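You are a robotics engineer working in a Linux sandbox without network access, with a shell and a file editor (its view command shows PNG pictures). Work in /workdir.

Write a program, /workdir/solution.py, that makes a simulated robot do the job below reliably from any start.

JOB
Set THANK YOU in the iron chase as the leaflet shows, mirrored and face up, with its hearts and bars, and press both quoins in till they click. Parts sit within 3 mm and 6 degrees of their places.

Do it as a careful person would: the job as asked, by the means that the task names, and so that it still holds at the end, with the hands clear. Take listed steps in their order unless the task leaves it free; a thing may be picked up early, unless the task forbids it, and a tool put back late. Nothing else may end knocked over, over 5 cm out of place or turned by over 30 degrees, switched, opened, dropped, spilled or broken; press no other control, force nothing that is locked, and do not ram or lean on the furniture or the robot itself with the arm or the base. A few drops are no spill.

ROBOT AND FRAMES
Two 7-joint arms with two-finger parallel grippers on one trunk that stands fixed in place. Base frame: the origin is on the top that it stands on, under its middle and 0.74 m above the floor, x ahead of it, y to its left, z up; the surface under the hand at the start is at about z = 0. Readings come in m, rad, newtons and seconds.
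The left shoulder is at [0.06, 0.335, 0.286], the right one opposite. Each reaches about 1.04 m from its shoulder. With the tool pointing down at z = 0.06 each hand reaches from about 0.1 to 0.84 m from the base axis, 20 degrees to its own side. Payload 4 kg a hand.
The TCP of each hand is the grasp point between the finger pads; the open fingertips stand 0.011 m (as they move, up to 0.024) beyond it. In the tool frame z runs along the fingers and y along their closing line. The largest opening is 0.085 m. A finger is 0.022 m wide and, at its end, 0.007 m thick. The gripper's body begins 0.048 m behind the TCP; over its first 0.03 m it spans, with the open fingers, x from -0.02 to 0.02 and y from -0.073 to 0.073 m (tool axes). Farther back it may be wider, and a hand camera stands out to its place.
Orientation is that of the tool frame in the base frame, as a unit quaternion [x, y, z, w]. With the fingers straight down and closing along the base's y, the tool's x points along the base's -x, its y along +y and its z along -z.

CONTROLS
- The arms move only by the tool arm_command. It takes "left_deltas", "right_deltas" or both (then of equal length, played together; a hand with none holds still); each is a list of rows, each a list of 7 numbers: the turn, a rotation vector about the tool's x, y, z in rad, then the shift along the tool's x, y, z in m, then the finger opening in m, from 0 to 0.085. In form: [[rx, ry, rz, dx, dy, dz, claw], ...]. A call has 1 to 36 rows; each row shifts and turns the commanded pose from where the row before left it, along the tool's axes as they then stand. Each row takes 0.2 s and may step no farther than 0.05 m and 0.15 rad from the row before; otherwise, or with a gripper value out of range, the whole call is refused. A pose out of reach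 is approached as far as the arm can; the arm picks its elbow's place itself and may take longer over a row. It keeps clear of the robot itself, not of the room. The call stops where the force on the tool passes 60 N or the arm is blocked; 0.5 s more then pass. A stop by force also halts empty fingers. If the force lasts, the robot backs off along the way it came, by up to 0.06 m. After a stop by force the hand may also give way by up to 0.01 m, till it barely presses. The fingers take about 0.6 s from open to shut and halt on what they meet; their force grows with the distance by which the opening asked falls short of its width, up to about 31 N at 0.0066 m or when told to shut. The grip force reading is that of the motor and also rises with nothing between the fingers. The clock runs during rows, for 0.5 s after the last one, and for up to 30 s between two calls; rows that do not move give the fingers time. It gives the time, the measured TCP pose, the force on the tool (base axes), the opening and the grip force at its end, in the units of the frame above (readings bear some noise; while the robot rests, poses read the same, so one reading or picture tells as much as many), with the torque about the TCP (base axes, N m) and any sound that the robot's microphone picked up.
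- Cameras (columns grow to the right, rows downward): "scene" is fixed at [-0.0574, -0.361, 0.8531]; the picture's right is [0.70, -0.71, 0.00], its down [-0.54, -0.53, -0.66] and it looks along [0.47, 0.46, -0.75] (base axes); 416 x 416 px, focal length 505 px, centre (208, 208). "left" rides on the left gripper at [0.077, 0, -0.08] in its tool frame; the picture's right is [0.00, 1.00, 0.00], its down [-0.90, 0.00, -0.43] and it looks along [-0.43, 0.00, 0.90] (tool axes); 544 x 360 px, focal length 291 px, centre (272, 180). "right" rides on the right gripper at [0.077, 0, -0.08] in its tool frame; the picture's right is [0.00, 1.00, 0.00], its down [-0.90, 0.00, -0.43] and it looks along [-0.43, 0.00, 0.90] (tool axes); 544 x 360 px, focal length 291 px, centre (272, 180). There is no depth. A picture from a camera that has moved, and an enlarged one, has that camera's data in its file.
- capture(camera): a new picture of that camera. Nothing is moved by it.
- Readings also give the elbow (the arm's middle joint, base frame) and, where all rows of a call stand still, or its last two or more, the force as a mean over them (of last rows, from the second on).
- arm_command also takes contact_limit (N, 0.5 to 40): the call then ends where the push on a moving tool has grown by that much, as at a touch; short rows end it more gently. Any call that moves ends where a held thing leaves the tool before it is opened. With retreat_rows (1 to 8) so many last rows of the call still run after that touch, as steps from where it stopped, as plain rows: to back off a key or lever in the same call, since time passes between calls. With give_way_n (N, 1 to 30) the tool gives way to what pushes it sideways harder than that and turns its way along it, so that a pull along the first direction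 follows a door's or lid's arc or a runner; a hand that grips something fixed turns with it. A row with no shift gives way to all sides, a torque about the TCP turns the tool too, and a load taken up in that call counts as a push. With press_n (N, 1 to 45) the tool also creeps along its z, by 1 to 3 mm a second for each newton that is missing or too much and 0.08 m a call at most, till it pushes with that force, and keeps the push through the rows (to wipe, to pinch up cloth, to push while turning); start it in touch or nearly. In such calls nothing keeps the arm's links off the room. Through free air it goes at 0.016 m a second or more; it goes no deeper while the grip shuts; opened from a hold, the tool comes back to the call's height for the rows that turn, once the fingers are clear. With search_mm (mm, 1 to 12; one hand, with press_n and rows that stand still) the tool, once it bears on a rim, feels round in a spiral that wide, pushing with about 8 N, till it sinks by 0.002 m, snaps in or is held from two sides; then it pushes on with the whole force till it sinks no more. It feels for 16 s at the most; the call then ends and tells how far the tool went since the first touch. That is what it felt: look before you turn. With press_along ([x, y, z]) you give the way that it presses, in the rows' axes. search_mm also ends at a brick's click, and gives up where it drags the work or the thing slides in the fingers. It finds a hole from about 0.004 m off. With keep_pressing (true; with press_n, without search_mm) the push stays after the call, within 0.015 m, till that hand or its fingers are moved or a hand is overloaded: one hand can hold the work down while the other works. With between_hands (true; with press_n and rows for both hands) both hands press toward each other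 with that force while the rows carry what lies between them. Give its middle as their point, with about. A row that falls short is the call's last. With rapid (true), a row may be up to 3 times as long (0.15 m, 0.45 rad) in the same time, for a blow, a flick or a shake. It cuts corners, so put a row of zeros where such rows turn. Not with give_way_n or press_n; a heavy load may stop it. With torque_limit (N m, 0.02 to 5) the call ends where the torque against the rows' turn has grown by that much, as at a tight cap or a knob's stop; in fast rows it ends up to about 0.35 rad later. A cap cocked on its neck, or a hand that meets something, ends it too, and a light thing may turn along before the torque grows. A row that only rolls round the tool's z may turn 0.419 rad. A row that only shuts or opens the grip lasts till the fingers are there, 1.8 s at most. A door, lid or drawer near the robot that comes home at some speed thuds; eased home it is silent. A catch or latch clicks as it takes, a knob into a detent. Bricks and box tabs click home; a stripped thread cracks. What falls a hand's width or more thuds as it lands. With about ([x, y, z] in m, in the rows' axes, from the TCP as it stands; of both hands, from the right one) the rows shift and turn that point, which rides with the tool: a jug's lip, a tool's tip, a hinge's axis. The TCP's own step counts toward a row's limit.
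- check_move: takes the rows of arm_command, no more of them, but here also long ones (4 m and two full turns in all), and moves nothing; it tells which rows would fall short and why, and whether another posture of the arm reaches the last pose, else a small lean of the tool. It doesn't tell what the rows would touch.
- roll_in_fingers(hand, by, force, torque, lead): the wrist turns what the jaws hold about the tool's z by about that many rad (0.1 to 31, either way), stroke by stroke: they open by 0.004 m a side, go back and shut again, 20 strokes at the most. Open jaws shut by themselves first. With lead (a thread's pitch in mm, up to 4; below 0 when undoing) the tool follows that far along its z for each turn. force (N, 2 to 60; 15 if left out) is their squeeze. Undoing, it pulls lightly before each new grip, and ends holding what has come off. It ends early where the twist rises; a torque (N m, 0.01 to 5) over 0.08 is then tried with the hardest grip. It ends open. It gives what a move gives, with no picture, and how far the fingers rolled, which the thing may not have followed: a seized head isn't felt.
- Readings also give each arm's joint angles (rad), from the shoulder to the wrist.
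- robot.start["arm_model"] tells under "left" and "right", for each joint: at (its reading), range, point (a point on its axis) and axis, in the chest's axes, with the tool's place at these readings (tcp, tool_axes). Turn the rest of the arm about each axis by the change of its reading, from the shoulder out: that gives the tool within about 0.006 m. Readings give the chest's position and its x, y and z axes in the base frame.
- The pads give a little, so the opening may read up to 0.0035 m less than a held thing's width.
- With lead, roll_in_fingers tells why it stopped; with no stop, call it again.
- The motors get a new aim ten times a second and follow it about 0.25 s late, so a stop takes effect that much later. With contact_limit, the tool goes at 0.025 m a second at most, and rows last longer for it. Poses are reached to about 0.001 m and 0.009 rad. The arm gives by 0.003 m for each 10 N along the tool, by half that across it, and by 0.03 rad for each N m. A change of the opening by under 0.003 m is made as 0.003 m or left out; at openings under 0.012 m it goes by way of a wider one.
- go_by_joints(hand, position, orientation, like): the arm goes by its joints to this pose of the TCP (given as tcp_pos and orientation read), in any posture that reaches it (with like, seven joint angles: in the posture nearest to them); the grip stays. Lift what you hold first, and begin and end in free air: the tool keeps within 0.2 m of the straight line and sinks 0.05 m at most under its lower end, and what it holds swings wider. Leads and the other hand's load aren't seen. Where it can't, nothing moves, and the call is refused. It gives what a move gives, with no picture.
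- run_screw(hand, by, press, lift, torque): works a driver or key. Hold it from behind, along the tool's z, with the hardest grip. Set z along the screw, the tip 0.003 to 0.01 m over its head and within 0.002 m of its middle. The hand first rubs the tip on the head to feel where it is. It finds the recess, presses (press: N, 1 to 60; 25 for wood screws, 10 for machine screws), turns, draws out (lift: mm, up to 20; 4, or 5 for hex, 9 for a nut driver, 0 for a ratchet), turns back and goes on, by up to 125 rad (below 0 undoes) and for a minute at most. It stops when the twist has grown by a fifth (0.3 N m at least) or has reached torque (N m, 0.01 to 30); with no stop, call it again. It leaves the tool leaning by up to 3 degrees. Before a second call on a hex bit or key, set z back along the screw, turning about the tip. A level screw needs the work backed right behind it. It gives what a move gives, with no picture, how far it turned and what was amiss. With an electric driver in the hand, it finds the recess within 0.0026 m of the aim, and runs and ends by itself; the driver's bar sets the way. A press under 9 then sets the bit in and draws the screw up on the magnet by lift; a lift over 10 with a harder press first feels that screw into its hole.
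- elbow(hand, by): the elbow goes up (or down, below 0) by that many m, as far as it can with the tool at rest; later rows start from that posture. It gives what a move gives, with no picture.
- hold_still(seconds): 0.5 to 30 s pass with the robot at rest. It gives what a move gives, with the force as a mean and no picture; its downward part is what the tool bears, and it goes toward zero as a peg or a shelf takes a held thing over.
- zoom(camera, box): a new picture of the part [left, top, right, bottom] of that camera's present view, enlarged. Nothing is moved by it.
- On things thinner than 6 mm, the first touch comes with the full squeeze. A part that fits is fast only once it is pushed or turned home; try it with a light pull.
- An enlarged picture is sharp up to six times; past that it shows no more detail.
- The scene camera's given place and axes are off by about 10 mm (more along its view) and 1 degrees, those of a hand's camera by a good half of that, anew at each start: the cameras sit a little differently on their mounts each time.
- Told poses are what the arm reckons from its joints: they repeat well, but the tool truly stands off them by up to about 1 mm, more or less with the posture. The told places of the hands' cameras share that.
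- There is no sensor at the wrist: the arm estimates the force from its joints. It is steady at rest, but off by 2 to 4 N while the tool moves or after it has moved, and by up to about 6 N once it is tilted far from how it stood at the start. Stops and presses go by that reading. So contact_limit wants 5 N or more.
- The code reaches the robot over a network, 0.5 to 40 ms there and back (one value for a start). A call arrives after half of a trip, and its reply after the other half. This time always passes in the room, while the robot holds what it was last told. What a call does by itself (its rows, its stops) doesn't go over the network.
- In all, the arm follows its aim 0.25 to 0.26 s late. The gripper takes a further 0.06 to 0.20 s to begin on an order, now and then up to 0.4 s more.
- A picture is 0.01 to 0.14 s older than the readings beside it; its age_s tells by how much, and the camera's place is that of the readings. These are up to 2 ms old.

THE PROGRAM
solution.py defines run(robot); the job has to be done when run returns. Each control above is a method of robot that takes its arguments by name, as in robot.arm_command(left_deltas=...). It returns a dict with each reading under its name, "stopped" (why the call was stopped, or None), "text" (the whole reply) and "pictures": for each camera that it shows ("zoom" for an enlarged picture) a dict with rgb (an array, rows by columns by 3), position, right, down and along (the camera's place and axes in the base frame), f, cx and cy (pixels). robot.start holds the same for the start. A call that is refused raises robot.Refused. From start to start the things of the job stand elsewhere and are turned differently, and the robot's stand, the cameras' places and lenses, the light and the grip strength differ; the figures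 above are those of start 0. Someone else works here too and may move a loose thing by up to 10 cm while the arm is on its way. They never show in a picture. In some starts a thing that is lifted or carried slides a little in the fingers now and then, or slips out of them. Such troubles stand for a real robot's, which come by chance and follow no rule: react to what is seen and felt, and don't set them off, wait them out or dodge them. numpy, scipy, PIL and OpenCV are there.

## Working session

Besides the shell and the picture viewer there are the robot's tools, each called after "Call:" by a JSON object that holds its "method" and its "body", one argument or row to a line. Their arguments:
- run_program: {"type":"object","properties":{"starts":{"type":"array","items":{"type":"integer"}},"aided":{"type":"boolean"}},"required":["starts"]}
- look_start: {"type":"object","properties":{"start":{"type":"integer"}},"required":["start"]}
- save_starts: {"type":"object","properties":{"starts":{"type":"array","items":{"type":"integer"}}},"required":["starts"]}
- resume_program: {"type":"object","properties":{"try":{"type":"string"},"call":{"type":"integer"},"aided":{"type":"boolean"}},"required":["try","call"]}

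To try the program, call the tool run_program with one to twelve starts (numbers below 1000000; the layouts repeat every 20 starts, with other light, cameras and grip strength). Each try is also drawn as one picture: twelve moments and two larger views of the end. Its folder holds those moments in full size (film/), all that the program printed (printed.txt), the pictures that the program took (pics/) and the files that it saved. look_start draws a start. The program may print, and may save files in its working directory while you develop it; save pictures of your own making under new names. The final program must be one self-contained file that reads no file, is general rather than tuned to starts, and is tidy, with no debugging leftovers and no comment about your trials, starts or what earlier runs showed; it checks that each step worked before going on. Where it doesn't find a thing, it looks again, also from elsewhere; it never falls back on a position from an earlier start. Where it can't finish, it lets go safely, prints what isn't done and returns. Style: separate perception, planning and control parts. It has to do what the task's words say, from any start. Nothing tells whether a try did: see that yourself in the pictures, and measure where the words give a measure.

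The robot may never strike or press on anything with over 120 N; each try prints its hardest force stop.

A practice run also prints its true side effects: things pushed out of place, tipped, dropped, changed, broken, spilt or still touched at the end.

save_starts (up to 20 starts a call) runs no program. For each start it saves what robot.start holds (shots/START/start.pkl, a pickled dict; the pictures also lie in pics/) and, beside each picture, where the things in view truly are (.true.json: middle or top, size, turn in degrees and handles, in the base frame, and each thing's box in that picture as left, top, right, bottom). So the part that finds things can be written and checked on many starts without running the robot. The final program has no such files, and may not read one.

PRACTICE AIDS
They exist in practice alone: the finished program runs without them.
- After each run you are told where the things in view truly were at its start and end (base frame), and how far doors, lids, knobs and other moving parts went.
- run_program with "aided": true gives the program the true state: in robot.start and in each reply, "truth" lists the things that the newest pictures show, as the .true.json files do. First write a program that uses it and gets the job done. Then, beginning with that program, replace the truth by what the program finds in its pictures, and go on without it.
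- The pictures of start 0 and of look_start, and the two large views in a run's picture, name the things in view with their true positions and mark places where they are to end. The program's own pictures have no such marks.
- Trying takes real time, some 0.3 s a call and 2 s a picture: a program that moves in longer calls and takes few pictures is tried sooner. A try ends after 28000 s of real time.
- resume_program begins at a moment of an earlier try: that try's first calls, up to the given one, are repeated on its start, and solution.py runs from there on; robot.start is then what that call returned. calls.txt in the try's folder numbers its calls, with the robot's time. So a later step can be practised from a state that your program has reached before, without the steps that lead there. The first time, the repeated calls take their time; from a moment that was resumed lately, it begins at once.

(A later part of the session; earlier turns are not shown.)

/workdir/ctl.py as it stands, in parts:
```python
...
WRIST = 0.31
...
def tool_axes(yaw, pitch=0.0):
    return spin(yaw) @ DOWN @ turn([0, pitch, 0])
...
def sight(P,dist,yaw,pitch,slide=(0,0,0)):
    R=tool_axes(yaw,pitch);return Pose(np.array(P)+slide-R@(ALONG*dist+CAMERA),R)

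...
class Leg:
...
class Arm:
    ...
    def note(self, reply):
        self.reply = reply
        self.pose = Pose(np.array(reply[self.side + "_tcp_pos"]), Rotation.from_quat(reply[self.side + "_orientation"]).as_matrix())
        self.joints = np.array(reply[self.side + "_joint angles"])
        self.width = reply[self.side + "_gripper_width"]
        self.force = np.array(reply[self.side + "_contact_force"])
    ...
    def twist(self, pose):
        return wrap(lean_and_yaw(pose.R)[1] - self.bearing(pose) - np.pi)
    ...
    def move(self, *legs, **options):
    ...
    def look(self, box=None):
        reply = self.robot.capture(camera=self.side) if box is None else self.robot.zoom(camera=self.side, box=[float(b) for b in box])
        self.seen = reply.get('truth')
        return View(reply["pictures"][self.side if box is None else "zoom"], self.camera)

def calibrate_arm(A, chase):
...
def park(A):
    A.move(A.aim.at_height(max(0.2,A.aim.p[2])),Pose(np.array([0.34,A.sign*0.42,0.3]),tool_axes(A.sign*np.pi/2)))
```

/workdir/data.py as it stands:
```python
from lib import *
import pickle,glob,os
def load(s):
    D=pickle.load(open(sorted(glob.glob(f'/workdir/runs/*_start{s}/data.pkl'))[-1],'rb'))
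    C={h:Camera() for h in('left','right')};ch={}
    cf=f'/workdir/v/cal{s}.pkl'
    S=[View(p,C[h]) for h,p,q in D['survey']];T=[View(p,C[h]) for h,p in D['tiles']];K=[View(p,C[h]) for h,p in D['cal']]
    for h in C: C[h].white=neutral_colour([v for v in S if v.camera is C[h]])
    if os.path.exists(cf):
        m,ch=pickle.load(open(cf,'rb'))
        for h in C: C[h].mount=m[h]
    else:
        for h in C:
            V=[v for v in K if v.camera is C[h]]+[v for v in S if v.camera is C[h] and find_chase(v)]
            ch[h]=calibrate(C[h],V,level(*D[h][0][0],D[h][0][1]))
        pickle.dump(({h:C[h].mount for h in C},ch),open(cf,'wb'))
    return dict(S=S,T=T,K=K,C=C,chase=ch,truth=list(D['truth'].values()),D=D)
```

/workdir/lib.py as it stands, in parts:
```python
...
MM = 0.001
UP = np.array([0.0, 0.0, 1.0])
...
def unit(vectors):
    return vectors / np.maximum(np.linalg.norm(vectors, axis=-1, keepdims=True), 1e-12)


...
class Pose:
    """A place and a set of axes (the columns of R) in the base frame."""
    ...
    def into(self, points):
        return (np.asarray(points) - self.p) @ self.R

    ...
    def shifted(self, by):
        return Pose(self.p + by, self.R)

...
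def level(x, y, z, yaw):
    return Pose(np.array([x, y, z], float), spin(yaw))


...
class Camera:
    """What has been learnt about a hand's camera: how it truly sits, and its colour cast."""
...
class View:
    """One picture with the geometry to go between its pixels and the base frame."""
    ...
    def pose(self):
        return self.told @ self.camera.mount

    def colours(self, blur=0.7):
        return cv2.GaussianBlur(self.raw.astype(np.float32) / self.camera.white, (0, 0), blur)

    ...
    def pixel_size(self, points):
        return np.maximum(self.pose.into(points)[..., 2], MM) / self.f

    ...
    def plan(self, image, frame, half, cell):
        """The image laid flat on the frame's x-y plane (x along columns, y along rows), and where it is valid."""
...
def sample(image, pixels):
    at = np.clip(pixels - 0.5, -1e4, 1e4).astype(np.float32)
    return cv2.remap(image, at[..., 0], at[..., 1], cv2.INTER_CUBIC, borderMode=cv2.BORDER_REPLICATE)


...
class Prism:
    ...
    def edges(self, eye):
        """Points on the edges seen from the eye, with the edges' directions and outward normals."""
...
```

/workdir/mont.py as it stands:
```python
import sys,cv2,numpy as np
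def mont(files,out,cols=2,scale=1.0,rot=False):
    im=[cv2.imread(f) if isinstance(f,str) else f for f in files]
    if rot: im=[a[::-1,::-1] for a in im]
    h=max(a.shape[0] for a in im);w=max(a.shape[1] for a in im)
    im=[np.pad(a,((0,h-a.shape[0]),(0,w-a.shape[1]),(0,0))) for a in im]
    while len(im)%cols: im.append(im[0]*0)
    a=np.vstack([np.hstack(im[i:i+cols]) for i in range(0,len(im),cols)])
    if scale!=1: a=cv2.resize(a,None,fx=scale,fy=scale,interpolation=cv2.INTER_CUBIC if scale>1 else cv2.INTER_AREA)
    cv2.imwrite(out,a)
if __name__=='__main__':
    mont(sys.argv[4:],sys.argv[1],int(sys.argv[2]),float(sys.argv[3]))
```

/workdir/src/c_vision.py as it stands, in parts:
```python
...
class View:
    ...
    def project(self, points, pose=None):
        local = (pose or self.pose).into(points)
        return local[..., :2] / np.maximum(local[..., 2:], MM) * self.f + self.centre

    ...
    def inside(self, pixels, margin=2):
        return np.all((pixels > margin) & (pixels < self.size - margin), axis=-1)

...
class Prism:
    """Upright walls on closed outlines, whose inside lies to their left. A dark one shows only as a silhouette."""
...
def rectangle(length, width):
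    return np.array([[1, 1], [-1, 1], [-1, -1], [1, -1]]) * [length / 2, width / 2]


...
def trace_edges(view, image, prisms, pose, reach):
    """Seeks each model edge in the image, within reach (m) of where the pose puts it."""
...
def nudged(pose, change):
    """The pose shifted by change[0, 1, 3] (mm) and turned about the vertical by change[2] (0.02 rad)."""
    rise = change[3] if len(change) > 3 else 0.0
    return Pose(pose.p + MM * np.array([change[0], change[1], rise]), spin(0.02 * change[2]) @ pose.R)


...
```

View /workdir/runs/010_start11/film.png

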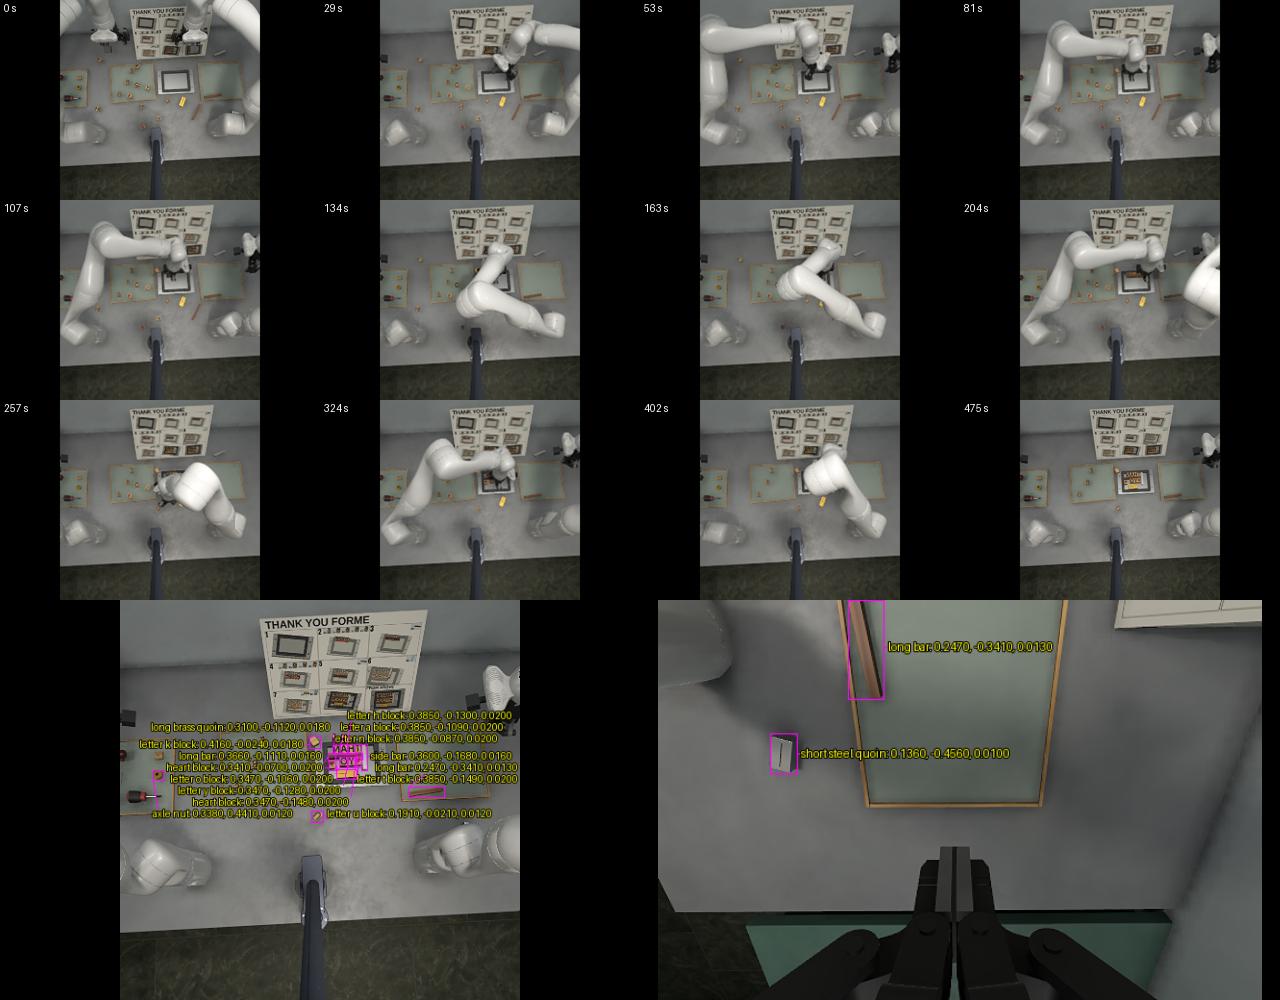

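```bash
cd /workdir
cat > ex4.py <<'EOF'
import pickle
def run(robot):
    L=Arm(robot,'left');R=Arm(robot,'right');T={}
    park(L);park(R)
    chase=calibrate_arm(R,None);calibrate_arm(L,chase)
    out=[]
    for A in(L,R):
        T={}
        for x,y in[(0.44,0.4),(0.3,0.12),(0.44,0.15)]:
            A.move(Leg(Pose(np.array([x,A.sign*y,0.3]),tool_axes(A.sign*np.pi/2,0.3)),rest=2));A.look()
            for t in A.seen: T[(t['name'],tuple(t['centre']))]=t
        for t in T.values():
            c=np.array(t['centre'])
            if not any(k in t['name'] for k in('block','bar','quoin')) or 'tray' in t['name']: continue
            if not 0.25<np.linalg.norm(c[:2]-A.base)<0.5 or c[0]>chase.p[0]+0.11 or c[0]<0.15 or c[1]*A.sign<-0.05: continue
            V=[]
            for yaw,pitch in((A.sign*np.pi/2,0.445),(A.sign*np.pi/2,-0.1),(A.sign*np.pi,0.0)):
                A.move(Leg(sight(c,0.2,yaw,pitch),rest=3))
                z=4.5 if 'block' in t['name'] else 2.0 if 'bar' in t['name'] else 3
                v=A.look([272-272/z,180-180/z,272+272/z,180+180/z]);V.append(v)
            k=[x for x in A.seen if x['name']==t['name']]
            if k: out.append((min(k,key=lambda x:np.linalg.norm(np.array(x['centre'])-c)),[dict(rgb=v.raw,position=v.pose.p,right=v.pose.R[:,0],down=v.pose.R[:,1],along=v.pose.R[:,2],f=v.f,cx=v.centre[0],cy=v.centre[1]) for v in V],A.camera.white))
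        park(A)
    pickle.dump(out,open('close.pkl','wb'))
EOF
cat lib.py ctl.py ex4.py > solution.py
python - <<'EOF'
from data import *
import pickle,glob
for s in range(10):
    D=pickle.load(open(sorted(glob.glob(f'runs/008_start{s}/data.pkl'))[-1],'rb'))
    cx=D['left'][0][0][0];o=[]
    for t in D['truth'].values():
        c=np.array(t['centre'])
        if any(k in t['name'] for k in('block','bar','quoin')) and 'tray' not in t['name'] and 0.15<c[0]<cx+.11 and any(0.25<np.hypot(c[0]-.06,c[1]-sg*.33)<.5 and c[1]*sg>-.05 for sg in(1,-1)): o.append(t['name'].replace('letter ','').replace(' block',''))
    print(s,sorted(o))
EOF
```

```text
0 ['a', 'e', 'h', 'k', 'long bar', 'long bar', 'long brass quoin', 'n', 'o', 'r']
1 ['a', 'e', 'heart', 'heart', 'k', 'long bar', 'long brass quoin', 'n', 'short steel quoin', 'side bar']
2 ['e', 'h', 'long bar', 'long bar', 'long brass quoin', 'n', 'r', 's', 'side bar', 't']
3 ['a', 'e', 'h', 'k', 'long bar', 'long brass quoin', 'n', 'side bar', 't', 'u', 'y']
4 ['e', 'h', 'long bar', 'long bar', 'long brass quoin', 'o', 'r', 's', 'short steel quoin', 'y']
5 ['a', 'e', 'h', 'heart', 'long bar', 'long brass quoin', 'n', 'o', 's', 'short steel quoin', 'side bar', 't', 'y']
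6 ['e', 'h', 'heart', 'k', 'long bar', 'long bar', 'n', 'o', 's', 'short steel quoin', 'side bar', 'u', 'y']
7 ['e', 'h', 'heart', 'long bar', 'n', 'o', 's', 'side bar', 't', 'u']
8 ['a', 'e', 'h', 'heart', 'k', 'long bar', 'long bar', 'long brass quoin', 'n', 's', 'short steel quoin', 'side bar', 'u']
9 ['e']
```

Call:
{"method": "run_program", "body": {
  "starts": [2,3,5,6],
  "aided": true
}}

```text
start 2: the program ran to its end; ended at 184 s after 112 calls; force stops 0; side effects: none; picture: runs/011_start2/film.png
truly, at the start (base frame, m): letter k block middle [0.559, 0.377, 0.012], turned 27.0 degrees; letter n block middle [0.434, 0.499, 0.012], turned -129.0 degrees; letter a block middle [0.192, 0.369, 0.012], turned 17.0 degrees; letter h block middle [0.291, 0.015, 0.012], turned -83.0 degrees; letter t block middle [0.327, 0.143, 0.012], turned -124.0 degrees; heart block middle [0.186, 0.166, 0.012], turned 93.0 degrees; letter u block middle [0.529, 0.331, 0.012], turned 9.0 degrees; letter o block middle [0.55, 0.485, 0.012], turned -170.0 degrees; letter y block middle [0.506, 0.059, 0.012], turned -122.0 degrees; heart block middle [0.171, 0.276, 0.012], turned -150.0 degrees; long bar middle [0.252, -0.079, 0.008], turned -30.0 degrees; long bar middle [0.377, -0.209, 0.013], turned -175.0 degrees; side bar middle [0.446, -0.327, 0.013], turned -21.0 degrees; long brass quoin middle [0.227, 0.045, 0.01], turned 87.0 degrees; letter e block middle [0.456, 0.29, 0.017], turned -86.0 degrees; letter r block middle [0.388, 0.317, 0.017], turned -94.0 degrees
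truly, at the end (base frame, m): letter k block middle [0.559, 0.377, 0.012], turned 27.0 degrees; letter n block middle [0.434, 0.499, 0.012], turned -129.0 degrees; letter a block middle [0.192, 0.369, 0.012], turned 17.0 degrees; letter h block middle [0.291, 0.015, 0.012], turned -83.0 degrees; letter t block middle [0.327, 0.143, 0.012], turned -124.0 degrees; heart block middle [0.186, 0.166, 0.012], turned 93.0 degrees; letter u block middle [0.529, 0.331, 0.012], turned 9.0 degrees; letter o block middle [0.55, 0.485, 0.012], turned -170.0 degrees; letter y block middle [0.506, 0.059, 0.012], turned -122.0 degrees; heart block middle [0.171, 0.276, 0.012], turned -150.0 degrees; long bar middle [0.252, -0.079, 0.008], turned -30.0 degrees; long bar middle [0.377, -0.209, 0.013], turned -175.0 degrees; side bar middle [0.446, -0.327, 0.013], turned -21.0 degrees; long brass quoin middle [0.227, 0.045, 0.01], turned 87.0 degrees; letter s block middle [0.32, 0.371, 0.017], turned -94.0 degrees; letter r block middle [0.388, 0.317, 0.017], turned -94.0 degrees
SHORT left [0.434      0.53392193 0.10664584] [0.4368 0.4632 0.1428] None [-3.061 -0.974 -1.803  1.726 -1.023  1.709  3.061]
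SHORT left [0.227      0.07992193 0.10464584] [0.2321 0.0819 0.1066] None [-1.602 -0.89  -1.497  2.531 -1.349  1.41   2.487]
SHORT left [0.227      0.02579658 0.1090384 ] [0.2283 0.0461 0.1082] None [-1.283 -0.794 -1.702  2.211 -1.044  1.075  1.726]

start 3: the program ran to its end; ended at 181 s after 112 calls; force stops 0; side effects: none; picture: runs/011_start3/film.png
truly, at the start (base frame, m): letter k block middle [0.414, 0.139, 0.017], turned -123.0 degrees; letter n block middle [0.246, 0.149, 0.017], turned -30.0 degrees; letter a block middle [0.448, 0.445, 0.012], turned 50.0 degrees; letter h block middle [0.347, 0.322, 0.017], turned 129.0 degrees; letter t block middle [0.173, 0.063, 0.012], turned -54.0 degrees; heart block middle [0.074, 0.243, 0.012], turned -177.0 degrees; letter u block middle [0.398, 0.281, 0.017], turned -158.0 degrees; letter o block middle [0.55, 0.34, 0.012], turned -140.0 degrees; letter y block middle [0.343, 0.091, 0.012], turned 85.0 degrees; heart block middle [0.107, 0.047, 0.012], turned 37.0 degrees; long bar middle [0.416, -0.164, 0.008], turned -9.0 degrees; long bar middle [0.293, -0.36, 0.013], turned -157.0 degrees; side bar middle [0.414, -0.288, 0.013], turned -103.0 degrees; long brass quoin middle [0.205, -0.056, 0.01], turned 125.0 degrees; type forme leaflet middle [0.592, -0.038, 0.133], turned -90.0 degrees; letter r block middle [0.338, 0.267, 0.017], turned -94.0 degrees
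truly, at the end (base frame, m): letter k block middle [0.414, 0.139, 0.017], turned -123.0 degrees; letter n block middle [0.246, 0.149, 0.017], turned -30.0 degrees; letter a block middle [0.448, 0.445, 0.012], turned 50.0 degrees; letter h block middle [0.347, 0.322, 0.017], turned 129.0 degrees; letter t block middle [0.173, 0.063, 0.012], turned -54.0 degrees; heart block middle [0.074, 0.243, 0.012], turned -177.0 degrees; letter u block middle [0.398, 0.281, 0.017], turned -158.0 degrees; letter o block middle [0.55, 0.34, 0.012], turned -140.0 degrees; letter y block middle [0.343, 0.091, 0.012], turned 85.0 degrees; heart block middle [0.107, 0.047, 0.012], turned 37.0 degrees; long bar middle [0.293, -0.36, 0.013], turned -157.0 degrees; side bar middle [0.414, -0.288, 0.013], turned -103.0 degrees; long brass quoin middle [0.205, -0.056, 0.01], turned 125.0 degrees; letter s block middle [0.27, 0.321, 0.017], turned -94.0 degrees; bar tray middle [0.354, -0.329, 0.005], turned -91.0 degrees; axle nut middle [0.338, 0.541, 0.012], turned -90.0 degrees
SHORT left [0.246      0.18392193 0.11164584] [0.2722 0.1781 0.1134] None [ 1.680e-01  2.440e-01  2.000e-03  2.534e+00 -9.390e-01  4.730e-01
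  2.047e+00]
SHORT left [0.173      0.09792193 0.10664584] [0.2456 0.1844 0.1116] None [-0.693  0.731 -1.522  2.532  1.037  0.616 -0.66 ]
SHORT right [ 0.205      -0.09092193  0.10464584] [ 0.2534 -0.1361  0.1072] None [ 0.173  0.271 -0.304  2.529 -0.874  0.302  1.595]

start 5: the program ran to its end; ended at 219 s after 136 calls; force stops 0; side effects: none; picture: runs/011_start5/film.png
truly, at the start (base frame, m): letter k block middle [0.163, 0.187, 0.012], turned -108.0 degrees; letter n block middle [0.349, 0.147, 0.017], turned -5.0 degrees; letter a block middle [0.32, 0.261, 0.017], turned 160.0 degrees; letter h block middle [0.471, 0.149, 0.017], turned -126.0 degrees; letter t block middle [0.239, 0.095, 0.012], turned -52.0 degrees; heart block middle [0.495, -0.103, 0.012], turned 59.0 degrees; letter u block middle [0.637, 0.241, 0.012], turned 55.0 degrees; letter o block middle [0.239, -0.037, 0.012], turned 63.0 degrees; letter y block middle [0.446, 0.451, 0.012], turned -75.0 degrees; heart block middle [0.524, 0.247, 0.012], turned -94.0 degrees; long bar middle [0.198, -0.131, 0.008], turned 157.0 degrees; long bar middle [0.381, -0.34, 0.013], turned 129.0 degrees; side bar middle [0.403, -0.262, 0.013], turned -53.0 degrees; short steel quoin middle [0.297, -0.048, 0.01], turned -169.0 degrees; long brass quoin middle [0.262, 0.026, 0.01], turned 43.0 degrees; letter e block middle [0.456, 0.24, 0.017], turned -86.0 degrees
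truly, at the end (base frame, m): letter k block middle [0.163, 0.187, 0.012], turned -108.0 degrees; letter n block middle [0.349, 0.147, 0.017], turned -5.0 degrees; letter a block middle [0.32, 0.261, 0.017], turned 160.0 degrees; letter h block middle [0.471, 0.149, 0.017], turned -126.0 degrees; letter t block middle [0.239, 0.095, 0.012], turned -52.0 degrees; heart block middle [0.495, -0.103, 0.012], turned 59.0 degrees; letter u block middle [0.637, 0.241, 0.012], turned 55.0 degrees; letter o block middle [0.239, -0.037, 0.012], turned 63.0 degrees; letter y block middle [0.446, 0.451, 0.012], turned -75.0 degrees; heart block middle [0.524, 0.247, 0.012], turned -94.0 degrees; long bar middle [0.198, -0.131, 0.008], turned 157.0 degrees; long bar middle [0.381, -0.34, 0.013], turned 129.0 degrees; side bar middle [0.403, -0.262, 0.013], turned -53.0 degrees; short steel quoin middle [0.297, -0.048, 0.01], turned -169.0 degrees; long brass quoin middle [0.262, 0.026, 0.01], turned 43.0 degrees; letter s block middle [0.32, 0.321, 0.017], turned -94.0 degrees
SHORT left [0.239      0.12992193 0.10664584] [0.2566 0.1322 0.1085] None [-1.904 -0.597 -1.785  2.532 -1.257  1.077  2.546]
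SHORT left [0.446      0.48592193 0.10664584] [0.4364 0.4623 0.1068] None [-3.058 -1.087 -1.768  1.759 -1.115  1.73   3.061]

start 6: the program ran to its end; ended at 222 s after 136 calls; force stops 0; side effects: none; picture: runs/011_start6/film.png
truly, at the start (base frame, m): letter k block middle [0.294, 0.07, 0.012], turned -104.0 degrees; letter n block middle [0.285, -0.05, 0.012], turned -130.0 degrees; letter a block middle [0.566, 0.215, 0.012], turned 12.0 degrees; letter h block middle [0.431, 0.41, 0.012], turned -86.0 degrees; letter t block middle [0.493, -0.047, 0.012], turned 12.0 degrees; heart block middle [0.534, 0.385, 0.012], turned -42.0 degrees; letter u block middle [0.439, 0.202, 0.017], turned 119.0 degrees; letter o block middle [0.199, 0.065, 0.012], turned -33.0 degrees; letter y block middle [0.289, 0.023, 0.012], turned -120.0 degrees; heart block middle [0.332, 0.208, 0.017], turned -41.0 degrees; long bar middle [0.329, -0.478, 0.008], turned -39.0 degrees; long bar middle [0.339, -0.244, 0.013], turned 34.0 degrees; side bar middle [0.453, -0.371, 0.013], turned -8.0 degrees; short steel quoin middle [0.207, -0.093, 0.01], turned -125.0 degrees; long brass quoin middle [0.15, -0.336, 0.01], turned 138.0 degrees; type forme leaflet middle [0.639, -0.03, 0.133], turned -90.0 degrees
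truly, at the end (base frame, m): letter k block middle [0.294, 0.07, 0.012], turned -104.0 degrees; letter n block middle [0.285, -0.05, 0.012], turned -130.0 degrees; letter a block middle [0.566, 0.215, 0.012], turned 12.0 degrees; letter h block middle [0.431, 0.41, 0.012], turned -86.0 degrees; letter t block middle [0.493, -0.047, 0.012], turned 12.0 degrees; heart block middle [0.534, 0.385, 0.012], turned -42.0 degrees; letter u block middle [0.439, 0.202, 0.017], turned 119.0 degrees; letter o block middle [0.199, 0.065, 0.012], turned -33.0 degrees; letter y block middle [0.289, 0.023, 0.012], turned -120.0 degrees; heart block middle [0.332, 0.208, 0.017], turned -41.0 degrees; long bar middle [0.329, -0.478, 0.008], turned -39.0 degrees; long bar middle [0.339, -0.244, 0.013], turned 34.0 degrees; side bar middle [0.453, -0.371, 0.013], turned -8.0 degrees; short steel quoin middle [0.207, -0.093, 0.01], turned -125.0 degrees; long brass quoin middle [0.15, -0.336, 0.01], turned 138.0 degrees; letter s block middle [0.32, 0.321, 0.017], turned -94.0 degrees
SHORT left [0.199      0.09992193 0.10664584] [0.2421 0.1198 0.1103] None [-0.195  0.368 -0.86   2.531 -0.143  0.155  0.834]
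SHORT right [ 0.207      -0.12792193  0.10464584] [ 0.2626 -0.1808  0.1089] None [-0.581  0.419 -0.997  2.534  0.084  0.243  0.803]
```

```bash
cd /workdir; cat > cl.py <<'EOF'
from lib import *
import pickle,glob
from mont import mont
def close():
    out=[]
    for f in sorted(glob.glob('/workdir/runs/011_*/close.pkl')):
        for t,P,w in pickle.load(open(f,'rb')):
            c=Camera();c.white=w
            out.append((t,[View(p,c) for p in P]))
    return out
def tpose(t): return level(*t['centre'][:2],round(t['foot_top_z'][0],3),np.radians(t['yaw']))
EOF
python - <<'EOF'
from cl import *
ims=[];seen={}
for t,V in close():
    seen.setdefault(t['name'],[]).append((t,V))
for n,l in sorted(seen.items()):
    if 'block' not in n: continue
    t,V=l[0];P=tpose(t)
    im,ok=V[0].plan(V[0].colours(),P.shifted(UP*0.023),(0.016,0.016),0.00015)
    ims.append(np.clip(im[::-1,:,::-1]*1.3,0,255).astype('u1'));print(n,len(l))
mont(ims,'v/a.png',6)
ims=[]
for n in('letter k block','heart block','long bar','side bar','long brass quoin','short steel quoin'):
    ims+=[v.raw[...,::-1] for v in seen[n][-1][1][::2]]
mont(ims,'v/b.png',4,0.62)
EOF
```

```text
heart block 2
letter a block 2
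letter e block 4
letter h block 5
letter k block 2
letter n block 5
letter o block 3
letter r block 2
letter t block 3
letter u block 2
letter y block 4
```

View /workdir/v/a.png

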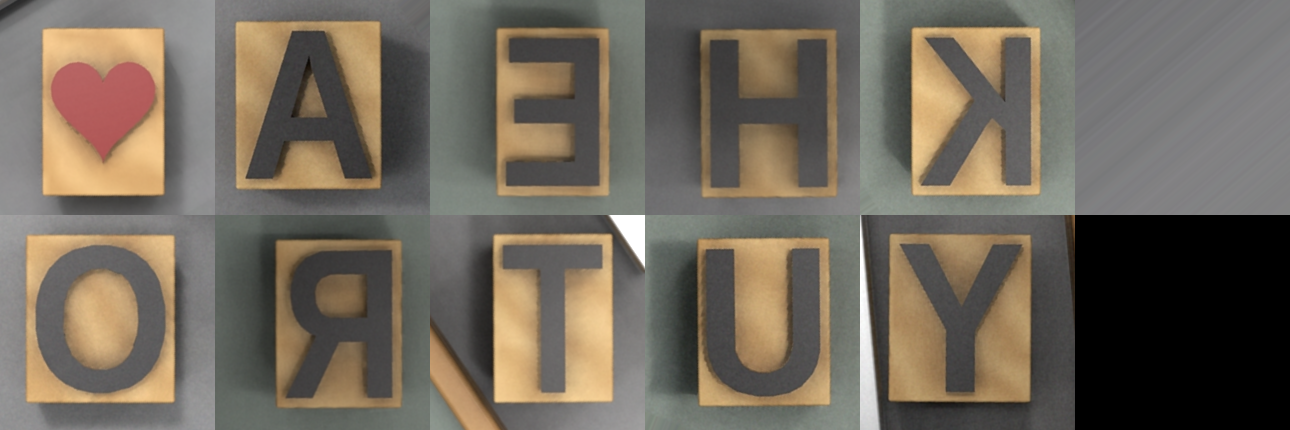

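View /workdir/v/b.png

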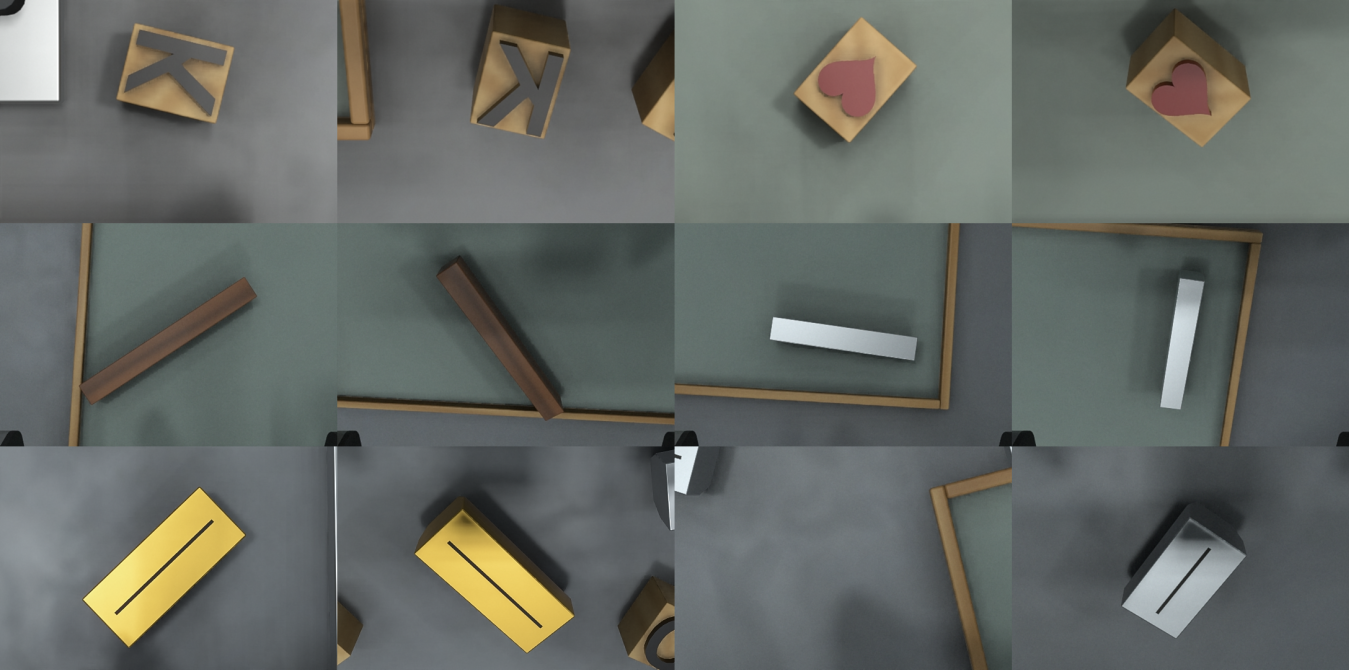

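```bash
cd /workdir; cat > ex5.py <<'EOF'
import pickle
np.set_printoptions(precision=2,suppress=True,linewidth=200)
def swivel(A):
    S=np.r_[A.base,0.286];W=A.pose.out([0,0,-WRIST]);E=np.array(A.reply[A.side+'_elbow'])
    d=unit(W-S);u=unit(UP-d*d[2]);return np.degrees(np.arctan2((E-S)@np.cross(d,u),(E-S)@u))
def run(robot):
    L=Arm(robot,'left');R=Arm(robot,'right')
    old=Arm.move
    def mv(A,*a,**k):
        r=old(A,*a,**k);print(A.side[0],A.pose.p,'tw %.2f sw %.0f'%(A.twist(A.pose),swivel(A)),A.joints);return r
    Arm.move=mv
    park(L);park(R)
    chase=calibrate_arm(L,None)
    out=[];A=L
    t=dict(name='letter s block',centre=[0.32,0.321,0.017],yaw=-94,foot_top_z=[0.005,0.028],size=[0.019,0.025,0.023])
    c=np.array(t['centre']);V=[]
    for yaw,pitch in((A.sign*np.pi/2,0.445),(A.sign*np.pi/2,-0.1),(A.sign*np.pi,0.0)):
        A.move(Leg(sight(c,0.2,yaw,pitch),rest=3));z=4.5
        V.append(A.look([272-272/z,180-180/z,272+272/z,180+180/z]))
    out.append((t,[dict(rgb=v.raw,position=v.pose.p,right=v.pose.R[:,0],down=v.pose.R[:,1],along=v.pose.R[:,2],f=v.f,cx=v.centre[0],cy=v.centre[1]) for v in V],A.camera.white))
    pickle.dump(out,open('close.pkl','wb'))
    print('--')
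    for p,y in[((0.4,0.3,0.1),90),((0.4,0.3,0.1),180),((0.4,0.3,0.1),270),((0.4,0.3,0.1),330),((0.4,0.3,0.1),180),((0.4,0.3,0.1),30),((0.4,0.3,0.1),90),((0.35,-0.05,0.1),90),((0.35,-0.05,0.1),270),((0.35,-0.05,0.1),0),((0.35,-0.05,0.1),90),((0.4,0.5,0.1),90),((0.32,0.35,0.1),90),((0.3,0.35,0.1),90),((0.4,0.5,0.1),90)]:
        A.move(Leg(Pose(np.array(p),tool_axes(np.radians(y))),rest=1))
    park(A)
    like=[0.0,0.1,0.0,1.9,0.0,1.1,1.5]
    r=robot.go_by_joints(hand='left',position=list(A.pose.p),orientation=A.reply['left_orientation'],like=like);t0=A.reply['time'];A.note(r);print(r['time']-t0,swivel(A),A.joints,A.pose.p-A.aim.p)
    A.move(Leg(None,rest=2))
EOF
cat lib.py ctl.py ex5.py > solution.py
```

```text
(no output)
```

Call:
{"method": "run_program", "body": {
  "starts": [6],
  "aided": true
}}

```text
start 6: the program ran to its end; ended at 99 s after 41 calls; force stops 0; side effects: none; picture: runs/012_start6/film.png
truly, at the start (base frame, m): letter k block middle [0.294, 0.07, 0.012], turned -104.0 degrees; letter n block middle [0.285, -0.05, 0.012], turned -130.0 degrees; letter a block middle [0.566, 0.215, 0.012], turned 12.0 degrees; letter h block middle [0.431, 0.41, 0.012], turned -86.0 degrees; letter t block middle [0.493, -0.047, 0.012], turned 12.0 degrees; heart block middle [0.534, 0.385, 0.012], turned -42.0 degrees; letter u block middle [0.439, 0.202, 0.017], turned 119.0 degrees; letter o block middle [0.199, 0.065, 0.012], turned -33.0 degrees; letter y block middle [0.289, 0.023, 0.012], turned -120.0 degrees; heart block middle [0.332, 0.208, 0.017], turned -41.0 degrees; long bar middle [0.329, -0.478, 0.008], turned -39.0 degrees; long bar middle [0.339, -0.244, 0.013], turned 34.0 degrees; side bar middle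 [0.453, -0.371, 0.013], turned -8.0 degrees; short steel quoin middle [0.207, -0.093, 0.01], turned -125.0 degrees; long brass quoin middle [0.15, -0.336, 0.01], turned 138.0 degrees; type forme leaflet middle [0.639, -0.03, 0.133], turned -90.0 degrees
truly, at the end (base frame, m): letter k block middle [0.294, 0.07, 0.012], turned -104.0 degrees; letter n block middle [0.285, -0.05, 0.012], turned -130.0 degrees; letter a block middle [0.566, 0.215, 0.012], turned 12.0 degrees; letter h block middle [0.431, 0.41, 0.012], turned -86.0 degrees; letter t block middle [0.493, -0.047, 0.012], turned 12.0 degrees; heart block middle [0.534, 0.385, 0.012], turned -42.0 degrees; letter u block middle [0.439, 0.202, 0.017], turned 119.0 degrees; letter o block middle [0.199, 0.065, 0.012], turned -33.0 degrees; letter y block middle [0.289, 0.023, 0.012], turned -120.0 degrees; heart block middle [0.332, 0.208, 0.017], turned -41.0 degrees; long bar middle [0.329, -0.478, 0.008], turned -39.0 degrees; long bar middle [0.339, -0.244, 0.013], turned 34.0 degrees; side bar middle [0.453, -0.371, 0.013], turned -8.0 degrees; short steel quoin middle [0.207, -0.093, 0.01], turned -125.0 degrees; long brass quoin middle [0.15, -0.336, 0.01], turned 138.0 degrees; letter s block middle [0.32, 0.321, 0.017], turned -94.0 degrees
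l [0.34 0.42 0.3 ] tw -1.89 sw -2 [ 0.21 -0.03  0.52  1.91  0.01  1.26  1.88]
r [ 0.34 -0.42  0.3 ] tw 1.88 sw 1 [-0.51 -0.01 -0.19  1.89 -0.01  1.25  1.89]
l [0.3  0.12 0.3 ] tw -1.11 sw -2 [ 0.6  -0.07  0.13  2.   -0.29  1.09  1.22]
l [ 0.3  -0.02  0.3 ] tw -0.75 sw -2 [ 0.78  0.14 -0.05  1.78 -0.23  1.01  0.84]
l [ 0.39 -0.06  0.15] tw -0.66 sw 1 [0.94 0.68 0.07 1.41 0.03 1.13 0.67]
l [0.39 0.02 0.17] tw -1.09 sw -10 [ 0.2   0.42 -0.38  1.97 -0.44  0.59  1.39]
l [ 0.36 -0.04  0.18] tw 1.04 sw 13 [ 1.41  0.46  0.52  1.82  0.04  0.74 -0.98]
l [ 0.39 -0.04  0.16] tw 2.15 sw 26 [ 1.32  0.7   0.73  1.51 -0.38  1.13 -1.79]
l [ 0.4  -0.02  0.16] tw -1.47 sw -12 [ 0.47  0.58 -0.31  1.62 -0.04  0.92  1.44]
l [0.34 0.42 0.3 ] tw -1.89 sw -1 [-0.23 -0.02  0.09  1.9   0.    1.26  1.89]
l [0.32 0.36 0.11] tw -2.13 sw 2 [-0.44  0.4   0.14  2.28 -0.59  0.81  2.64]
l [0.32 0.3  0.12] tw -1.35 sw 9 [ 0.7   0.27  0.59  2.37 -0.09  0.57  1.52]
l [0.33 0.32 0.12] tw 0.03 sw 17 [ 0.8   0.33  0.97  2.36 -0.46  0.64  0.52]
--
l [0.4 0.3 0.1] tw -1.49 sw 9 [ 0.39  0.42  0.4   2.16 -0.29  0.61  1.79]
l [0.4 0.3 0.1] tw 0.09 sw 23 [ 0.71  0.51  0.86  2.17 -0.61  0.72  0.56]
l [0.4 0.3 0.1] tw 1.66 sw 43 [ 0.94  0.73  1.28  2.18 -0.9   0.95 -0.68]
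l [0.4 0.3 0.1] tw 2.70 sw 57 [ 0.99  0.9   1.49  2.18 -1.02  1.15 -1.58]
l [0.4 0.3 0.1] tw 0.09 sw 23 [ 0.73  0.52  0.87  2.17 -0.61  0.72  0.57]
l [0.4 0.3 0.1] tw -2.53 sw 2 [ 0.19  0.41  0.14  2.15 -0.1   0.59  2.64]
l [0.4 0.3 0.1] tw -1.49 sw 9 [ 0.41  0.42  0.42  2.16 -0.3   0.62  1.8 ]
l [ 0.35 -0.05  0.1 ] tw -0.65 sw 14 [ 1.19  0.66  0.43  1.71 -0.34  0.85  0.95]
l [ 0.35 -0.05  0.1 ] tw 2.50 sw 49 [ 1.59  0.92  1.18  1.73 -0.92  1.16 -1.71]
l [ 0.35 -0.05  0.1 ] tw -2.22 sw -1 [ 0.92  0.63 -0.    1.7   0.    0.81  2.22]
l [ 0.35 -0.05  0.1 ] tw -0.65 sw 14 [ 1.19  0.65  0.42  1.71 -0.34  0.85  0.95]
l [0.4 0.5 0.1] tw -2.04 sw 11 [-0.16  0.49  0.42  2.04 -0.31  0.68  2.35]
l [0.32 0.35 0.1 ] tw -1.65 sw 7 [ 0.28  0.29  0.44  2.4  -0.26  0.49  1.95]
l [0.3  0.35 0.1 ] tw -1.65 sw 6 [ 0.28  0.26  0.44  2.46 -0.25  0.46  1.94]
l [0.4 0.5 0.1] tw -2.04 sw 11 [-0.16  0.49  0.43  2.04 -0.31  0.68  2.35]
l [0.34 0.42 0.3 ] tw -1.88 sw -2 [ 0.14 -0.03  0.44  1.91  0.02  1.26  1.87]
1.4000000000000057 -1.866956733877422 [ 0.13 -0.03  0.44  1.91  0.01  1.26  1.87] [-0.  0.  0.]
l [0.34 0.42 0.3 ] tw -1.88 sw -2 [ 0.13 -0.03  0.44  1.91  0.01  1.26  1.87]
```

```bash
cd /workdir; cat runs/012_start6/printed.txt | head -22
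```

```text
l [0.34 0.42 0.3 ] tw -1.89 sw -2 [ 0.21 -0.03  0.52  1.91  0.01  1.26  1.88]
r [ 0.34 -0.42  0.3 ] tw 1.88 sw 1 [-0.51 -0.01 -0.19  1.89 -0.01  1.25  1.89]
l [0.3  0.12 0.3 ] tw -1.11 sw -2 [ 0.6  -0.07  0.13  2.   -0.29  1.09  1.22]
l [ 0.3  -0.02  0.3 ] tw -0.75 sw -2 [ 0.78  0.14 -0.05  1.78 -0.23  1.01  0.84]
l [ 0.39 -0.06  0.15] tw -0.66 sw 1 [0.94 0.68 0.07 1.41 0.03 1.13 0.67]
l [0.39 0.02 0.17] tw -1.09 sw -10 [ 0.2   0.42 -0.38  1.97 -0.44  0.59  1.39]
l [ 0.36 -0.04  0.18] tw 1.04 sw 13 [ 1.41  0.46  0.52  1.82  0.04  0.74 -0.98]
l [ 0.39 -0.04  0.16] tw 2.15 sw 26 [ 1.32  0.7   0.73  1.51 -0.38  1.13 -1.79]
l [ 0.4  -0.02  0.16] tw -1.47 sw -12 [ 0.47  0.58 -0.31  1.62 -0.04  0.92  1.44]
l [0.34 0.42 0.3 ] tw -1.89 sw -1 [-0.23 -0.02  0.09  1.9   0.    1.26  1.89]
l [0.32 0.36 0.11] tw -2.13 sw 2 [-0.44  0.4   0.14  2.28 -0.59  0.81  2.64]
l [0.32 0.3  0.12] tw -1.35 sw 9 [ 0.7   0.27  0.59  2.37 -0.09  0.57  1.52]
l [0.33 0.32 0.12] tw 0.03 sw 17 [ 0.8   0.33  0.97  2.36 -0.46  0.64  0.52]
--
l [0.4 0.3 0.1] tw -1.49 sw 9 [ 0.39  0.42  0.4   2.16 -0.29  0.61  1.79]
l [0.4 0.3 0.1] tw 0.09 sw 23 [ 0.71  0.51  0.86  2.17 -0.61  0.72  0.56]
l [0.4 0.3 0.1] tw 1.66 sw 43 [ 0.94  0.73  1.28  2.18 -0.9   0.95 -0.68]
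l [0.4 0.3 0.1] tw 2.70 sw 57 [ 0.99  0.9   1.49  2.18 -1.02  1.15 -1.58]
l [0.4 0.3 0.1] tw 0.09 sw 23 [ 0.73  0.52  0.87  2.17 -0.61  0.72  0.57]
l [0.4 0.3 0.1] tw -2.53 sw 2 [ 0.19  0.41  0.14  2.15 -0.1   0.59  2.64]
l [0.4 0.3 0.1] tw -1.49 sw 9 [ 0.41  0.42  0.42  2.16 -0.3   0.62  1.8 ]
l [ 0.35 -0.05  0.1 ] tw -0.65 sw 14 [ 1.19  0.66  0.43  1.71 -0.34  0.85  0.95]
```

```bash
cd /workdir
sed -i "s#runs/011_\*/close#runs/01[12]_*/close#" cl.py
cat > dims.py <<'EOF'
from cl import *
np.set_printoptions(precision=2,suppress=True,linewidth=200)
res={}
for t,V in close():
    P=tpose(t);sz=np.array(t['size']);top=0.020 if 'block' in t['name'] else sz[2]
    V=[v for v in V if v.inside(v.project(P.out([0,0,top])),60)]
    if len(V)<3: continue
    l,w=sz[:2]
    ims=[v.colours() for v in V]
    for reach in(1.2,.8,.5,.4):
        tr=[trace_edges(v,im,[Prism((rectangle(l,w),),0,top,spacing=.0007)],P,reach*MM) for v,im in zip(V,ims)]
        def err(c):
            out=[]
            for x in tr:
                pts=x.points*[1+c[3]*MM/l,1+c[4]*MM/w,1]+[0,0,c[5]*MM]
                off=x.view.project(nudged(P,c[:3]).out(pts))-x.pixels
                out.append(np.sum(off*x.normals,1)*x.pixel_size/MM*x.weights)
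            return np.concatenate(out)
        r=least_squares(err,np.zeros(6),loss='cauchy',f_scale=.15);c=r.x
        P=nudged(P,c[:3]);l+=c[3]*MM;w+=c[4]*MM;top+=c[5]*MM
    res.setdefault(t['name'],[]).append((l*1e3,w*1e3,top*1e3,np.median(np.abs(r.fun)),P,V))
if __name__=='__main__':
  for n,x in sorted(res.items()): print(n,*[np.array(a[:4]) for a in x])
EOF
python dims.py
```

```text
heart block [18.43 25.27 20.72  0.08] [18.32 25.3  21.04  0.06]
letter a block [22.26 24.31 18.46  0.04] [22.09 25.49 19.77  0.04]
letter e block [17.22 24.09 21.09  0.05] [16.95 23.82 21.42  0.06] [16.36 23.92 20.27  0.04] [17.18 24.89 18.47  0.03]
letter h block [19.08 23.86 21.68  0.05] [19.11 25.23 21.2   0.09] [20.41 23.72 21.61  0.05] [19.08 25.2  21.78  0.06] [19.69 25.28 21.39  0.05]
letter k block [18.89 24.95 21.02  0.06] [19.57 23.93 21.4   0.06]
letter n block [20.67 23.84 21.75  0.07] [19.99 25.53 19.75  0.06] [20.57 23.86 20.51  0.04] [20.98 23.59 20.28  0.07]
letter o block [22.43 25.29 21.35  0.04] [22.49 25.35 20.34  0.04]
letter r block [19.67 25.34 21.18  0.05] [18.92 23.84 22.26  0.05]
letter s block [18.04 23.89 20.21  0.04]
letter t block [19.25 25.34 21.29  0.04] [17.8  24.89 22.11  0.07]
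letter u block [20.43 25.19 21.82  0.05] [20.85 25.26 21.3   0.04]
letter y block [21.38 24.   21.36  0.08] [21.35 25.24 21.97  0.03] [21.51 25.41 20.51  0.07]
long bar [100.94  13.    15.23   0.04] [101.48  11.65  14.71   0.08] [101.44  11.85  14.4    0.07] [101.49  11.6   14.56   0.13] [101.13  11.83  15.61   0.08] [103.09  11.62  14.86   0.1 ]
long brass quoin [55.74 23.08 19.86  0.03] [55.28 22.58 20.43  0.04] [55.21 22.53 20.6   0.02] [55.55 22.76 19.64  0.06]
short steel quoin [22.48 39.07 21.    0.03] [22.63 39.72 19.86  0.04]
side bar [74.55 11.64 15.    0.06] [74.72 11.69 14.73  0.07] [74.63 11.49 14.49  0.04] [76.93 11.71 14.79  0.06]
```

```bash
cd /workdir; cat > dims.py <<'EOF'
from cl import *
import lib
np.set_printoptions(precision=2,suppress=True,linewidth=200)
res={}
def yel(v): c=v.colours(); return c[...,1]-c[...,2]
def tr_(v,im,l,w,top,P,reach,sign):
    pts,along,outw=Prism((rectangle(l,w),),0,top,spacing=.0005).edges(P.into(v.pose.p))
    st=np.linspace(-reach,reach,61)
    prof=sample(im,v.project(P.out(pts[:,None]+outw[:,None]*st[:,None])))
    g=-np.gradient(prof,axis=1);g=np.maximum(g-0.6*g.max(1,keepdims=True),0)
    off=(g*st).sum(1)/np.maximum(g.sum(1),1e-9)
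    e=pts+outw*off[:,None];px=v.project(P.out(e));n=unit(v.project(P.out(e+along*MM))-px)[:,::-1]*[1,-1]
    return v,pts,px,n,v.pixel_size(P.p)
for t,V in close():
    P=tpose(t);sz=np.array(t['size']);blk='block' in t['name'];top=0.021 if blk else sz[2]
    V=[v for v in V if v.inside(v.project(P.out([0,0,top])),60)]
    if len(V)<3: continue
    l,w=sz[:2]
    ims=[yel(v) if blk else v.colours()[...,0]-(v.colours()[...,2] if t['name']=='long bar' else 0) for v in V]
    for reach in(2.5,1.5,.8,.5):
        tr=[tr_(v,im,l,w,top,P,reach*MM,-1) for v,im in zip(V,ims)]
        def err(c):
            return np.concatenate([np.sum((v.project(nudged(P,c[:3]).out(pts*[1+c[3]*MM/l,1+c[4]*MM/w,1]+[0,0,c[5]*MM]))-px)*n,1)*ps/MM for v,pts,px,n,ps in tr])
        r=least_squares(err,np.zeros(6),loss='cauchy',f_scale=.15);c=r.x
        P=nudged(P,c[:3]);l+=c[3]*MM;w+=c[4]*MM;top+=c[5]*MM
    res.setdefault(t['name'],[]).append((l*1e3,w*1e3,top*1e3,np.median(np.abs(r.fun)),P,V,t))
if __name__=='__main__':
  for n,x in sorted(res.items()): print(n,*[np.array(a[:4]) for a in x])
  print(np.array([(a[4].p-tpose(a[6]).p)[:2]*1e3 for x in res.values() for a in x]).std(0))
EOF
python dims.py
```

```text
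heart block [18.48 25.36 20.84  0.07] [18.55 25.41 21.44  0.07]
letter a block [22.   25.36 21.22  0.11] [21.88 25.29 21.77  0.08]
letter e block [17.11 25.69 20.66  0.05] [17.08 25.43 21.32  0.09] [16.99 25.36 22.24  0.09] [17.08 25.48 21.68  0.09]
letter h block [20.48 25.5  20.97  0.1 ] [20.76 25.37 21.27  0.1 ] [20.5  25.43 20.97  0.1 ] [20.49 25.36 21.59  0.07] [20.62 25.48 21.39  0.09]
letter k block [19.51 25.41 21.58  0.1 ] [19.76 25.47 21.29  0.09]
letter n block [21.15 25.41 21.25  0.07] [21.12 25.39 21.72  0.13] [21.01 25.29 22.6   0.05] [21.15 25.58 20.45  0.08]
letter o block [22.54 25.41 21.3   0.05] [22.58 25.48 20.38  0.04]
letter r block [19.14 25.49 20.75  0.11] [19.25 25.39 21.54  0.08]
letter s block [17.55 25.47 20.81  0.1 ]
letter t block [18.02 25.49 21.04  0.11] [18.   25.4  21.64  0.1 ]
letter u block [20.04 25.43 21.25  0.09] [20.19 25.5  21.34  0.1 ]
letter y block [21.49 25.38 21.28  0.07] [21.41 25.3  22.62  0.08] [21.57 25.51 20.54  0.07]
long bar [101.43  12.12  14.36   0.08] [101.35  12.1   14.61   0.07] [101.6   12.15  14.23   0.1 ] [101.35  11.95  14.23   0.06] [101.42  11.98  14.86   0.1 ] [101.22  11.97  14.77   0.09]
long brass quoin [55.76 23.04 19.88  0.09] [55.41 22.6  20.39  0.05] [55.21 22.57 20.63  0.06] [55.55 22.76 19.66  0.07]
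short steel quoin [22.49 39.1  20.99  0.03] [22.63 39.78 19.87  0.05]
side bar [74.53 11.64 15.02  0.06] [74.73 11.69 14.72  0.08] [74.6  11.49 14.5   0.05] [74.64 11.71 14.78  0.07]
[0.62 0.94]
```

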